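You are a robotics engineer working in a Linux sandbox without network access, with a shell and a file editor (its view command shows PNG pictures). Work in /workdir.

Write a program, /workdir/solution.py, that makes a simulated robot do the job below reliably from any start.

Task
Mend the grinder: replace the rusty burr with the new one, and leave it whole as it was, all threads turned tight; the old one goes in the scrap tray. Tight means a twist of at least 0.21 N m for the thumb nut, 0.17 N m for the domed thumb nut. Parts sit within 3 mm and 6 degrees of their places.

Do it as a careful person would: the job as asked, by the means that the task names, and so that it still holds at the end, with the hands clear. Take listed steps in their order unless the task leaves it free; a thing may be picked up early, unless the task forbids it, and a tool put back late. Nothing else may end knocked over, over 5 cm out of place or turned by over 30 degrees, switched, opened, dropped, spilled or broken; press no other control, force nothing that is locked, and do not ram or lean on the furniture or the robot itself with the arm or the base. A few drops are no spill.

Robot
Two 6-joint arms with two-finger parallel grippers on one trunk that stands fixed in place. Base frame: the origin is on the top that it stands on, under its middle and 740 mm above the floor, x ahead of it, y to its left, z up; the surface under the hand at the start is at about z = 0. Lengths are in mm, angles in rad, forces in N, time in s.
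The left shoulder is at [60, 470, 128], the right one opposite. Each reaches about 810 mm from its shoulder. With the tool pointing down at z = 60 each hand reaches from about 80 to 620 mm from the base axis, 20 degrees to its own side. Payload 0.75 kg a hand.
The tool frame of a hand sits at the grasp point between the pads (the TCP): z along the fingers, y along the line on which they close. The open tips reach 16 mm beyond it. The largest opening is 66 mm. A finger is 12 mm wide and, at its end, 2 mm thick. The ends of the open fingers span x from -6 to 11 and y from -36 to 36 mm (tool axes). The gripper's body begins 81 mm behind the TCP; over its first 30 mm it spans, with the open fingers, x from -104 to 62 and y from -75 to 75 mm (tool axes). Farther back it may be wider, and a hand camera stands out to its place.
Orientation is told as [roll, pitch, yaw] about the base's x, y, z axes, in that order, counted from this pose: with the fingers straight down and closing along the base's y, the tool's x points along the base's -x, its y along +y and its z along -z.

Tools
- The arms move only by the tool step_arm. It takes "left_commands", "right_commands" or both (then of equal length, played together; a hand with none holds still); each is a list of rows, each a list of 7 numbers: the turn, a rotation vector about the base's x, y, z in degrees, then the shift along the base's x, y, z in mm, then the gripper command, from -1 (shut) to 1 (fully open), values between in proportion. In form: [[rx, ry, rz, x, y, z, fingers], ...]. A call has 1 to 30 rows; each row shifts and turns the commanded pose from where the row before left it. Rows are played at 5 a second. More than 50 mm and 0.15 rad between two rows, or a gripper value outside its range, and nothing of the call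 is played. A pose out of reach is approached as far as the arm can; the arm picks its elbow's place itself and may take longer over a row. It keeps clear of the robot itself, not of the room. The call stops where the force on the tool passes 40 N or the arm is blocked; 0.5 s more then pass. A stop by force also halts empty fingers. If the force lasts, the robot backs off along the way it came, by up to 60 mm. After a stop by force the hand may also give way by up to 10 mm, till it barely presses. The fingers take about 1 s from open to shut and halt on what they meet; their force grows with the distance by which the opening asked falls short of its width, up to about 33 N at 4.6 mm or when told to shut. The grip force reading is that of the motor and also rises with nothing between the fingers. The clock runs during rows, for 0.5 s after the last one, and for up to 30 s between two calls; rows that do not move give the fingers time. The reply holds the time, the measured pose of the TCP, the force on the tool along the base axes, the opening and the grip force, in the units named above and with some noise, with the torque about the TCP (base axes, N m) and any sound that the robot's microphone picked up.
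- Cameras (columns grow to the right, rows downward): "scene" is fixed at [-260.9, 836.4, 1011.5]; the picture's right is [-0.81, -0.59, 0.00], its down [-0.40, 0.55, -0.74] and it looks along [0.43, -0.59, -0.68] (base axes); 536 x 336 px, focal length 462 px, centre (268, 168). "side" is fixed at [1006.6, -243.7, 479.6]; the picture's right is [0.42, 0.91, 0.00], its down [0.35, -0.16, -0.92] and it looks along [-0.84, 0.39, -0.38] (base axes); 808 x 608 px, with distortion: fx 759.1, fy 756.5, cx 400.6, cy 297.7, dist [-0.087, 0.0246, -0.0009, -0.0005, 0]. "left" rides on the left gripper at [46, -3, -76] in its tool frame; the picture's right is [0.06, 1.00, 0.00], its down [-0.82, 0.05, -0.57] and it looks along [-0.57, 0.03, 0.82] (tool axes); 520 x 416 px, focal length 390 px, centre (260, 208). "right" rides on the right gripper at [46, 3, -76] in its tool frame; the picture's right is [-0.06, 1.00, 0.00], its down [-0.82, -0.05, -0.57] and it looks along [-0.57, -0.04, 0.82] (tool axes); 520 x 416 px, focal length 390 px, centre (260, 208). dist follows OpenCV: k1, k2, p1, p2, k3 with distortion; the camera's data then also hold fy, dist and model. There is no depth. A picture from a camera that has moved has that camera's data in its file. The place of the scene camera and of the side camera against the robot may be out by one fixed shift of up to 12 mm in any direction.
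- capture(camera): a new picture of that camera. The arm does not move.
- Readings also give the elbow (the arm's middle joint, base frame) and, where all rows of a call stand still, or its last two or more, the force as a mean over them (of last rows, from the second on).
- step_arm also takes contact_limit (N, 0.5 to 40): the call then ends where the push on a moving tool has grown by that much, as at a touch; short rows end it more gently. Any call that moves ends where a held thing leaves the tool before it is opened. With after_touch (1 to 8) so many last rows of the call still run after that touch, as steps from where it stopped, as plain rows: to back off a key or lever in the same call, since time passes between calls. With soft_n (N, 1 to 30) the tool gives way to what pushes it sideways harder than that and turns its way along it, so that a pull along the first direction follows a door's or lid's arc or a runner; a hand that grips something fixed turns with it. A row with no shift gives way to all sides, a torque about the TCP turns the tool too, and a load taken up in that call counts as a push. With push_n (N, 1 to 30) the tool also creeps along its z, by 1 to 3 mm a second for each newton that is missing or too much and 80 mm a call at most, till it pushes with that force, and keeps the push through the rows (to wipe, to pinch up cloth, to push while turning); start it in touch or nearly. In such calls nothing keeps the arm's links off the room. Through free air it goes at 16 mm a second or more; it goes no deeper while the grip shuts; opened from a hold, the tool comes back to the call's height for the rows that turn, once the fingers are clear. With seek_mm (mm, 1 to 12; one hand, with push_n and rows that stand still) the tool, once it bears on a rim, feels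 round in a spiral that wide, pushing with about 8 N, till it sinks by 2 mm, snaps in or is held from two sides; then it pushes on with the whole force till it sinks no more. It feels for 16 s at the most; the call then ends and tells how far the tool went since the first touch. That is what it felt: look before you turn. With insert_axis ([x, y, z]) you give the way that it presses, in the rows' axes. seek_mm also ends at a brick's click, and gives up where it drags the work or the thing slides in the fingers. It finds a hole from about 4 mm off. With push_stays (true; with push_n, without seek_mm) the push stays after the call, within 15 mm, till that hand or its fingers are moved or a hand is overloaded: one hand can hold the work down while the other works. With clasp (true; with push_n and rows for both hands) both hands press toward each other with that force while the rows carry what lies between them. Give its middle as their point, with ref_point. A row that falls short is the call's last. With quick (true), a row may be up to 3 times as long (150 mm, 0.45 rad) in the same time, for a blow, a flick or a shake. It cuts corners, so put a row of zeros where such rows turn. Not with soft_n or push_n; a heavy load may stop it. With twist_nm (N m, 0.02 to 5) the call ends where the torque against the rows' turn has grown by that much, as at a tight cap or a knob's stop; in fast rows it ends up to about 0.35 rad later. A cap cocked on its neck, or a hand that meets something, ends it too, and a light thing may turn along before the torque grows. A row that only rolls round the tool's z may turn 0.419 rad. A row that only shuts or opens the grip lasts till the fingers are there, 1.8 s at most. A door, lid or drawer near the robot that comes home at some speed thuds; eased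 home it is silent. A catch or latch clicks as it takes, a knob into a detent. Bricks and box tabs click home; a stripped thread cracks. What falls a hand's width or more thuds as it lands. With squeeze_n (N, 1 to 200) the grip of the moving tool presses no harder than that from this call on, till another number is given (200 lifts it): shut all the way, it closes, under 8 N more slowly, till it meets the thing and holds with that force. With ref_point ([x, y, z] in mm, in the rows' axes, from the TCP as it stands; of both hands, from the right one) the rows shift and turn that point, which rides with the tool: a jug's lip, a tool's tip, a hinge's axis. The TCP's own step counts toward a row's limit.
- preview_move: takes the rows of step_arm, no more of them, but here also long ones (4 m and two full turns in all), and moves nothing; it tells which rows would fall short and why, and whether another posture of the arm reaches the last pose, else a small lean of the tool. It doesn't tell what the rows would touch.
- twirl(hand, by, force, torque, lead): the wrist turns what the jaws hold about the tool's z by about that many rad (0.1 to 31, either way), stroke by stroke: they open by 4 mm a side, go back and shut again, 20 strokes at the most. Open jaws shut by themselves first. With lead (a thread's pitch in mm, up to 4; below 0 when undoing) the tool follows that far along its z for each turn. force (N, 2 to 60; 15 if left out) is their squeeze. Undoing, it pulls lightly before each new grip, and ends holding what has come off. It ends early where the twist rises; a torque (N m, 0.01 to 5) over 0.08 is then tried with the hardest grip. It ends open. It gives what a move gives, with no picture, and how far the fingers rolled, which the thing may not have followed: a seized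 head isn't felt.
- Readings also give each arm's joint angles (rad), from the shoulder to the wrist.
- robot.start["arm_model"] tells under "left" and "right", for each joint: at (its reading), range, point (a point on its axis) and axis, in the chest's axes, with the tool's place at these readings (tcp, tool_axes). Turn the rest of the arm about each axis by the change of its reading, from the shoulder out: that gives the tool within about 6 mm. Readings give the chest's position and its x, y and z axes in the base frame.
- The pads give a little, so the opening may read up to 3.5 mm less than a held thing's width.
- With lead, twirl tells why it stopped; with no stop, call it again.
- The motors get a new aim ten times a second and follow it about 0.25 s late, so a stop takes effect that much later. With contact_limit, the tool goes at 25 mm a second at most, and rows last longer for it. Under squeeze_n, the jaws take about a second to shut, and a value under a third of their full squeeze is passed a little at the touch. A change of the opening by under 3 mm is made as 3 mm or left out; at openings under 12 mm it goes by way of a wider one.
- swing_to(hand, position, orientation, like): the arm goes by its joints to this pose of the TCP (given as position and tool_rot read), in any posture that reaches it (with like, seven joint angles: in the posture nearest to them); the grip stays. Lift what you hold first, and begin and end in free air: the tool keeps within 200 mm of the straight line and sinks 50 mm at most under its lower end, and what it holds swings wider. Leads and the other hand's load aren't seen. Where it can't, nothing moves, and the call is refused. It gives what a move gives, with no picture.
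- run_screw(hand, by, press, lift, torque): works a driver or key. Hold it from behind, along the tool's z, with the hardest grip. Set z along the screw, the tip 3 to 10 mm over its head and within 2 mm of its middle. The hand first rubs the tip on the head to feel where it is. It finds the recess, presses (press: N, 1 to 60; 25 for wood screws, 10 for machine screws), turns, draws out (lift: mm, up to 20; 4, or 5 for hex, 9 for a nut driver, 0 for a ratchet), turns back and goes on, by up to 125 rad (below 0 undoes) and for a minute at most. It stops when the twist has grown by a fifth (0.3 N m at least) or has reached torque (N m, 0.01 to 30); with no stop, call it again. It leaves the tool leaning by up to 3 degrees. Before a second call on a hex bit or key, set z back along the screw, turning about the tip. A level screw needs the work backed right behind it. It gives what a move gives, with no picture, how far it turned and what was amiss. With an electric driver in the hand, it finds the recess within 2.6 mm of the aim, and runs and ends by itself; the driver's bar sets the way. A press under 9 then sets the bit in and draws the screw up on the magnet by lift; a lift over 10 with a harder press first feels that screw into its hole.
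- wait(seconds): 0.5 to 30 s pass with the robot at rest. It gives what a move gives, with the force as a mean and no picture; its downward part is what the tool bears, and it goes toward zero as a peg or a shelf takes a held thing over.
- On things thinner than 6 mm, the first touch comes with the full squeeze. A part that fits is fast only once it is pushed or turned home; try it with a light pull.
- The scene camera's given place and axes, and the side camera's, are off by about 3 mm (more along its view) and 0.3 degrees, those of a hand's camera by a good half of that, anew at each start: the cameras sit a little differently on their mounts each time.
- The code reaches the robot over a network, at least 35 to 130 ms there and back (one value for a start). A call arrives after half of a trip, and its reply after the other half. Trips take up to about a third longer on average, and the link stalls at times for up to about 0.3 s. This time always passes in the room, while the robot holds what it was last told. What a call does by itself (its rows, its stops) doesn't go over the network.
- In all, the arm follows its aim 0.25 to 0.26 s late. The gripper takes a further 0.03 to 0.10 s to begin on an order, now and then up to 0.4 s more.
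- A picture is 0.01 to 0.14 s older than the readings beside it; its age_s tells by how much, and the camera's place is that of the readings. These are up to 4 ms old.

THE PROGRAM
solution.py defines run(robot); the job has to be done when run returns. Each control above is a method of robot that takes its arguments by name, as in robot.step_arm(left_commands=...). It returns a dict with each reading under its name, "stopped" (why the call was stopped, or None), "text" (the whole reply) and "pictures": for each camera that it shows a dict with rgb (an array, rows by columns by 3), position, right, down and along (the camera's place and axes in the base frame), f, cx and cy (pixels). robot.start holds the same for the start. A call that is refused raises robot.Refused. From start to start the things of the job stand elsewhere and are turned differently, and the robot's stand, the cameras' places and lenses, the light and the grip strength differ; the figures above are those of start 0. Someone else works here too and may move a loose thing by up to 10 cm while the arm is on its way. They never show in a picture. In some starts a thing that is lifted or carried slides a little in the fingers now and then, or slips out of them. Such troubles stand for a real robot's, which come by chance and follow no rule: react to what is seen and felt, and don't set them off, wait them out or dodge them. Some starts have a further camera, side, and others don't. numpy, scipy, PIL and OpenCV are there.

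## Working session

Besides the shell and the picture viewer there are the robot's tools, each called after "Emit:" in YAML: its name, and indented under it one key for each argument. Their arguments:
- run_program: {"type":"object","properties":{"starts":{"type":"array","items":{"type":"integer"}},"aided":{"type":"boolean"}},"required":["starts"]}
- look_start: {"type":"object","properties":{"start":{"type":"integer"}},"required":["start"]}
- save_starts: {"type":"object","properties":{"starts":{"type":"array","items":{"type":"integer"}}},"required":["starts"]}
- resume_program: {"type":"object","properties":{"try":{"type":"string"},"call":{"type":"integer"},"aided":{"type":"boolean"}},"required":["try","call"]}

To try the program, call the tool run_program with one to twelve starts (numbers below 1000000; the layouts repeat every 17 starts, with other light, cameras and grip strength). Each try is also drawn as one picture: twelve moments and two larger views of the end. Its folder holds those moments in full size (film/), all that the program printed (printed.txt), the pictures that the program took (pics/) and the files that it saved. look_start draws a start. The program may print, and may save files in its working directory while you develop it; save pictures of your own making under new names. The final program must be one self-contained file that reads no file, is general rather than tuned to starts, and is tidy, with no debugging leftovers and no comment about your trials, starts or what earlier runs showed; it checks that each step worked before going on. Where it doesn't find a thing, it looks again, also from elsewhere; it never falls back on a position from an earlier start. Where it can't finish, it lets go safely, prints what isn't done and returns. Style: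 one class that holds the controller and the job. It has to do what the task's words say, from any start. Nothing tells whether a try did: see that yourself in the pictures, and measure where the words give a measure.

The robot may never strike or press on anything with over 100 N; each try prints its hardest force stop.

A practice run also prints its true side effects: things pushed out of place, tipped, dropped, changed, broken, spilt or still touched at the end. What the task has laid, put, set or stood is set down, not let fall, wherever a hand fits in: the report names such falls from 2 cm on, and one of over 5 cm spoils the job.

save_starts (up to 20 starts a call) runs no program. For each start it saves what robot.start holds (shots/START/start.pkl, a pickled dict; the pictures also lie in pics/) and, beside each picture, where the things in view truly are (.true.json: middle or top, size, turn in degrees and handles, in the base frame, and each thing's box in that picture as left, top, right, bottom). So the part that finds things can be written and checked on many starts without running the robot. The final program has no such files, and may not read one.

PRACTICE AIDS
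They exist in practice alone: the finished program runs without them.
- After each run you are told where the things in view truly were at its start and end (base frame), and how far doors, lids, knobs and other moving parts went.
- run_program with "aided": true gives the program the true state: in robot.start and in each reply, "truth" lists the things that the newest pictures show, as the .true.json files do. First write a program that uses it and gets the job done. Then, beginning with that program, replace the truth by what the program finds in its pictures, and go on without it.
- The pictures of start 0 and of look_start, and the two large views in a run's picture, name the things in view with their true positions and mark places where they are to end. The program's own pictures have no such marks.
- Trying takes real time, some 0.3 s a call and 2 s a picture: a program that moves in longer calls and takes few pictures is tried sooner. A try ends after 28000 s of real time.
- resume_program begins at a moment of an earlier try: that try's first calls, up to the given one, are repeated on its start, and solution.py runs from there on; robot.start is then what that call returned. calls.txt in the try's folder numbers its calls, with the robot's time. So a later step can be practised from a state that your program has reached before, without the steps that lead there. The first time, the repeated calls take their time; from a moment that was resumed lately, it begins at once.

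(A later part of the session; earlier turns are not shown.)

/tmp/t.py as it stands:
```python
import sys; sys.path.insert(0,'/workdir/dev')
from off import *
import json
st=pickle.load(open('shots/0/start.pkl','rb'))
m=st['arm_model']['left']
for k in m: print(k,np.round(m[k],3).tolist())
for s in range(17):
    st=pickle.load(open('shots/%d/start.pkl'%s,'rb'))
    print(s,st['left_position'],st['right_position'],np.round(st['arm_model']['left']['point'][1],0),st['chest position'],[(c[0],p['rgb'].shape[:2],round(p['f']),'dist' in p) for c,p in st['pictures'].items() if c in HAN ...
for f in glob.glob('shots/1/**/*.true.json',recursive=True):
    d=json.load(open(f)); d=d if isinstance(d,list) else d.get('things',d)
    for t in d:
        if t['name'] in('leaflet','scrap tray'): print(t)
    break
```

```bash
cd /workdir && df -h . | tail -1; du -sh runs/009_start5 runs/009_start5/*; ls runs/009_start5/pics | head -5; head -5 runs/009_start5/calls.txt; wc -l runs/009_start5/calls.txt; sed -i 's/^for k in m: print.*//' /tmp/t.py; python3 /tmp/t.py; grep "turned" runs/009_start2/printed.txt | awk '{print $(NF-2)}' | tr '\n' ' '; grep "   up" runs/009_start2/printed.txt | head -20
```

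```text
/dev/vda        252G  2.1G   80G   3% /
85M	runs/009_start5
000_left.json
000_left.png
000_right.json
000_right.png
000_scene.json
1 2.9 s step_arm
2 4.9 s step_arm
3 5.0 s capture
4 7.6 s step_arm
5 7.7 s capture
469 runs/009_start5/calls.txt
0 [300.4, 469.8, 325.8] [260.9, -127.0, 302.8] [ 60. 470.   0.] [0.0, 0.0, 128.0] [('r', (416, 520), 390, False), ('l', (416, 520), 390, False)]
1 [268.2, 111.6, 302.7] [267.7, -112.0, 303.3] [ 60. 470.   0.] [-0.0, 0.1, 128.0] [('r', (416, 520), 390, False), ('l', (416, 520), 390, False)]
2 [300.4, 188.2, 304.0] [300.4, -469.8, 326.2] [ 60. 470.   0.] [-0.2, -0.1, 127.8] [('r', (416, 520), 390, False), ('l', (416, 520), 390, False)]
3 [267.9, 112.1, 302.8] [271.0, -104.0, 303.0] [ 60. 470.   0.] [-0.2, 0.0, 128.0] [('r', (416, 520), 390, False), ('l', (416, 520), 390, False)]
4 [263.9, 121.5, 303.3] [279.7, -78.6, 302.3] [ 60. 470.   0.] [0.0, -0.0, 128.0] [('r', (416, 520), 390, False), ('l', (416, 520), 390, False)]
5 [260.1, 129.3, 302.7] [284.7, -57.8, 302.7] [ 60. 470.   0.] [0.0, 0.2, 128.0] [('r', (416, 520), 390, False), ('l', (416, 520), 390, False)]
6 [317.8, 273.0, 304.8] [285.0, -55.8, 302.2] [ 60. 470.   0.] [-0.0, -0.1, 128.2] [('r', (416, 520), 390, False), ('l', (416, 520), 390, False)]
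7 [298.8, 190.4, 303.9] [284.9, -54.5, 302.3] [ 60. 470.   0.] [-0.1, -0.0, 128.0] [('r', (416, 520), 390, False), ('l', (416, 520), 390, False)]
8 [259.7, 130.8, 303.3] [275.3, -92.9, 302.5] [ 60. 470.   0.] [0.0, -0.2, 127.8] [('r', (416, 520), 390, False), ('l', (416, 520), 390, False)]
9 [260.5, 127.9, 303.0] [264.2, -118.8, 303.5] [ 60. 470.   0.] [0.0, 0.0, 128.2] [('r', (416, 520), 390, False), ('l', (416, 520), 390, False)]
10 [280.8, 75.2, 302.6] [321.7, -267.8, 304.0] [ 60. 470.   0.] [-0.2, 0.0, 127.9] [('r', (416, 520), 390, False), ('l', (416, 520), 390, False)]
11 [273.7, 96.5, 302.3] [258.5, -131.5, 303.3] [ 60. 470.   0.] [-0.0, -0.1, 128.0] [('r', (416, 520), 390, False), ('l', (416, 520), 390, False)]
12 [274.4, 96.0, 302.8] [274.9, -93.4, 302.5] [ 60. 470.   0.] [0.1, 0.1, 128.2] [('r', (416, 520), 390, False), ('l', (416, 520), 390, False)]
13 [290.8, 202.7, 303.9] [300.6, -470.1, 326.6] [ 60. 470.   0.] [0.0, 0.1, 127.9] [('r', (416, 520), 390, False), ('l', (416, 520), 390, False)]
14 [311.8, 169.6, 303.5] [277.1, -86.4, 303.0] [ 60. 470.   0.] [0.1, -0.1, 127.9] [('r', (416, 520), 390, False), ('l', (416, 520), 390, False)]
15 [282.6, 66.0, 302.5] [293.5, -198.0, 304.3] [ 60. 470.   0.] [-0.0, -0.0, 128.0] [('r', (416, 520), 390, False), ('l', (416, 520), 390, False)]
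16 [276.3, 88.5, 302.2] [259.3, -130.5, 303.6] [ 60. 470.   0.] [0.1, 0.1, 127.9] [('r', (416, 520), 390, False), ('l', (416, 520), 390, False)]
{'name': 'scrap tray', 'centre': [335.0, -170.0, 22.0], 'size': [110.0, 90.0, 20.0], 'yaw': -90.0, 'tilt': 0, 'foot_top_z': [12.0, 32.0], 'box': [395, 434, 522, 528]}
{'name': 'leaflet', 'centre': [605.0, 95.0, 133.0], 'size': [420.0, 193.0, 265.0], 'yaw': -90.0, 'tilt': 0, 'foot_top_z': [0.0, 265.0], 'box': [445, 125, 720, 434]}
0.02 -0.04 -0.06 -0.04 -0.05 -0.02 0.01 -0.09 -0.03 -0.04 0.00 -0.06 -0.03 -0.04 -0.04 -0.03 -0.01 -0.02 -0.02 -0.09 0.00 -0.02 -0.03 -0.08 -0.05 -0.03 0.02 -0.03 -0.03 -0.01 -0.08 -0.04 -0.04 -0.04 -0.05 -0.01 -0.03 -0.07 -0.04 -0.05 -0.05 -0.05 -0.03 -0.08 -0.02 -0.04 -0.03 -0.09 -0.04 -0.06 -0.02 -0.02 -0.05 -0.07 -0.04 -0.07 0.00    up t=146 [343.6 104.  177.8] F [-1.  1. -2.] Tz 0.01 w 20.6
   up t=147 [343.3 104.1 181. ] F [-4.  5. -6.] Tz -0.02 w 20.6
   up t=148 [342.7 102.8 187. ] F [-5.  6. -5.] Tz -0.01 w 20.6
   up t=150 [343.1 103.4 200.6] F [-6.  6. -6.] Tz 0.05 w 20.6
   up t=570 [343.  104.4 155.8] F [ 0. -2. -4.] Tz 0.04 w 56.6
   up t=571 [343.4 104.4 157.9] F [ 0. -2. -5.] Tz 0.05 w 56.6
   up t=572 [343.4 104.7 161.5] F [-1. -0. -7.] Tz 0.00 w 56.6
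   up t=574 [344.1 104.8 173.2] F [-1.  0. -7.] Tz 0.00 w 56.6
   up t=576 [344.3 103.6 185.2] F [ 1. -2. -7.] Tz -0.03 w 56.6
   up t=577 [343.9 104.1 198.4] F [ 1. -2. -7.] Tz -0.02 w 56.6
   up t=579 [343.9 103.9 215.1] F [-2.  1. -6.] Tz 0.05 w 56.6
   up t=581 [343.4 104.9 230.5] F [-7. 11. -7.] Tz -0.03 w 56.6
   up t=633 [343.7 103.9 118.2] F [-2.  3. -7.] Tz -0.01 w 53.0
   up t=634 [343.4 104.3 121.3] F [-1.  2. -7.] Tz -0.03 w 53.0
   up t=635 [342.5 103.5 122.4] F [-0. -0. -8.] Tz 0.01 w 53.0
   up t=637 [343.3 103.7 133.9] F [ 0. -1. -7.] Tz -0.01 w 53.0
   up t=639 [343.1 102.8 146.1] F [ 0. -2. -7.] Tz -0.01 w 53.0
   up t=640 [343.5 103.1 159.5] F [ 1. -1. -7.] Tz 0.02 w 53.0
   up t=642 [343.6 102.9 172.1] F [ 1.  0. -8.] Tz -0.02 w 53.0
   up t=644 [343.5 102.8 185.8] F [ 1. -1. -7.] Tz -0.02 w 53.0
```

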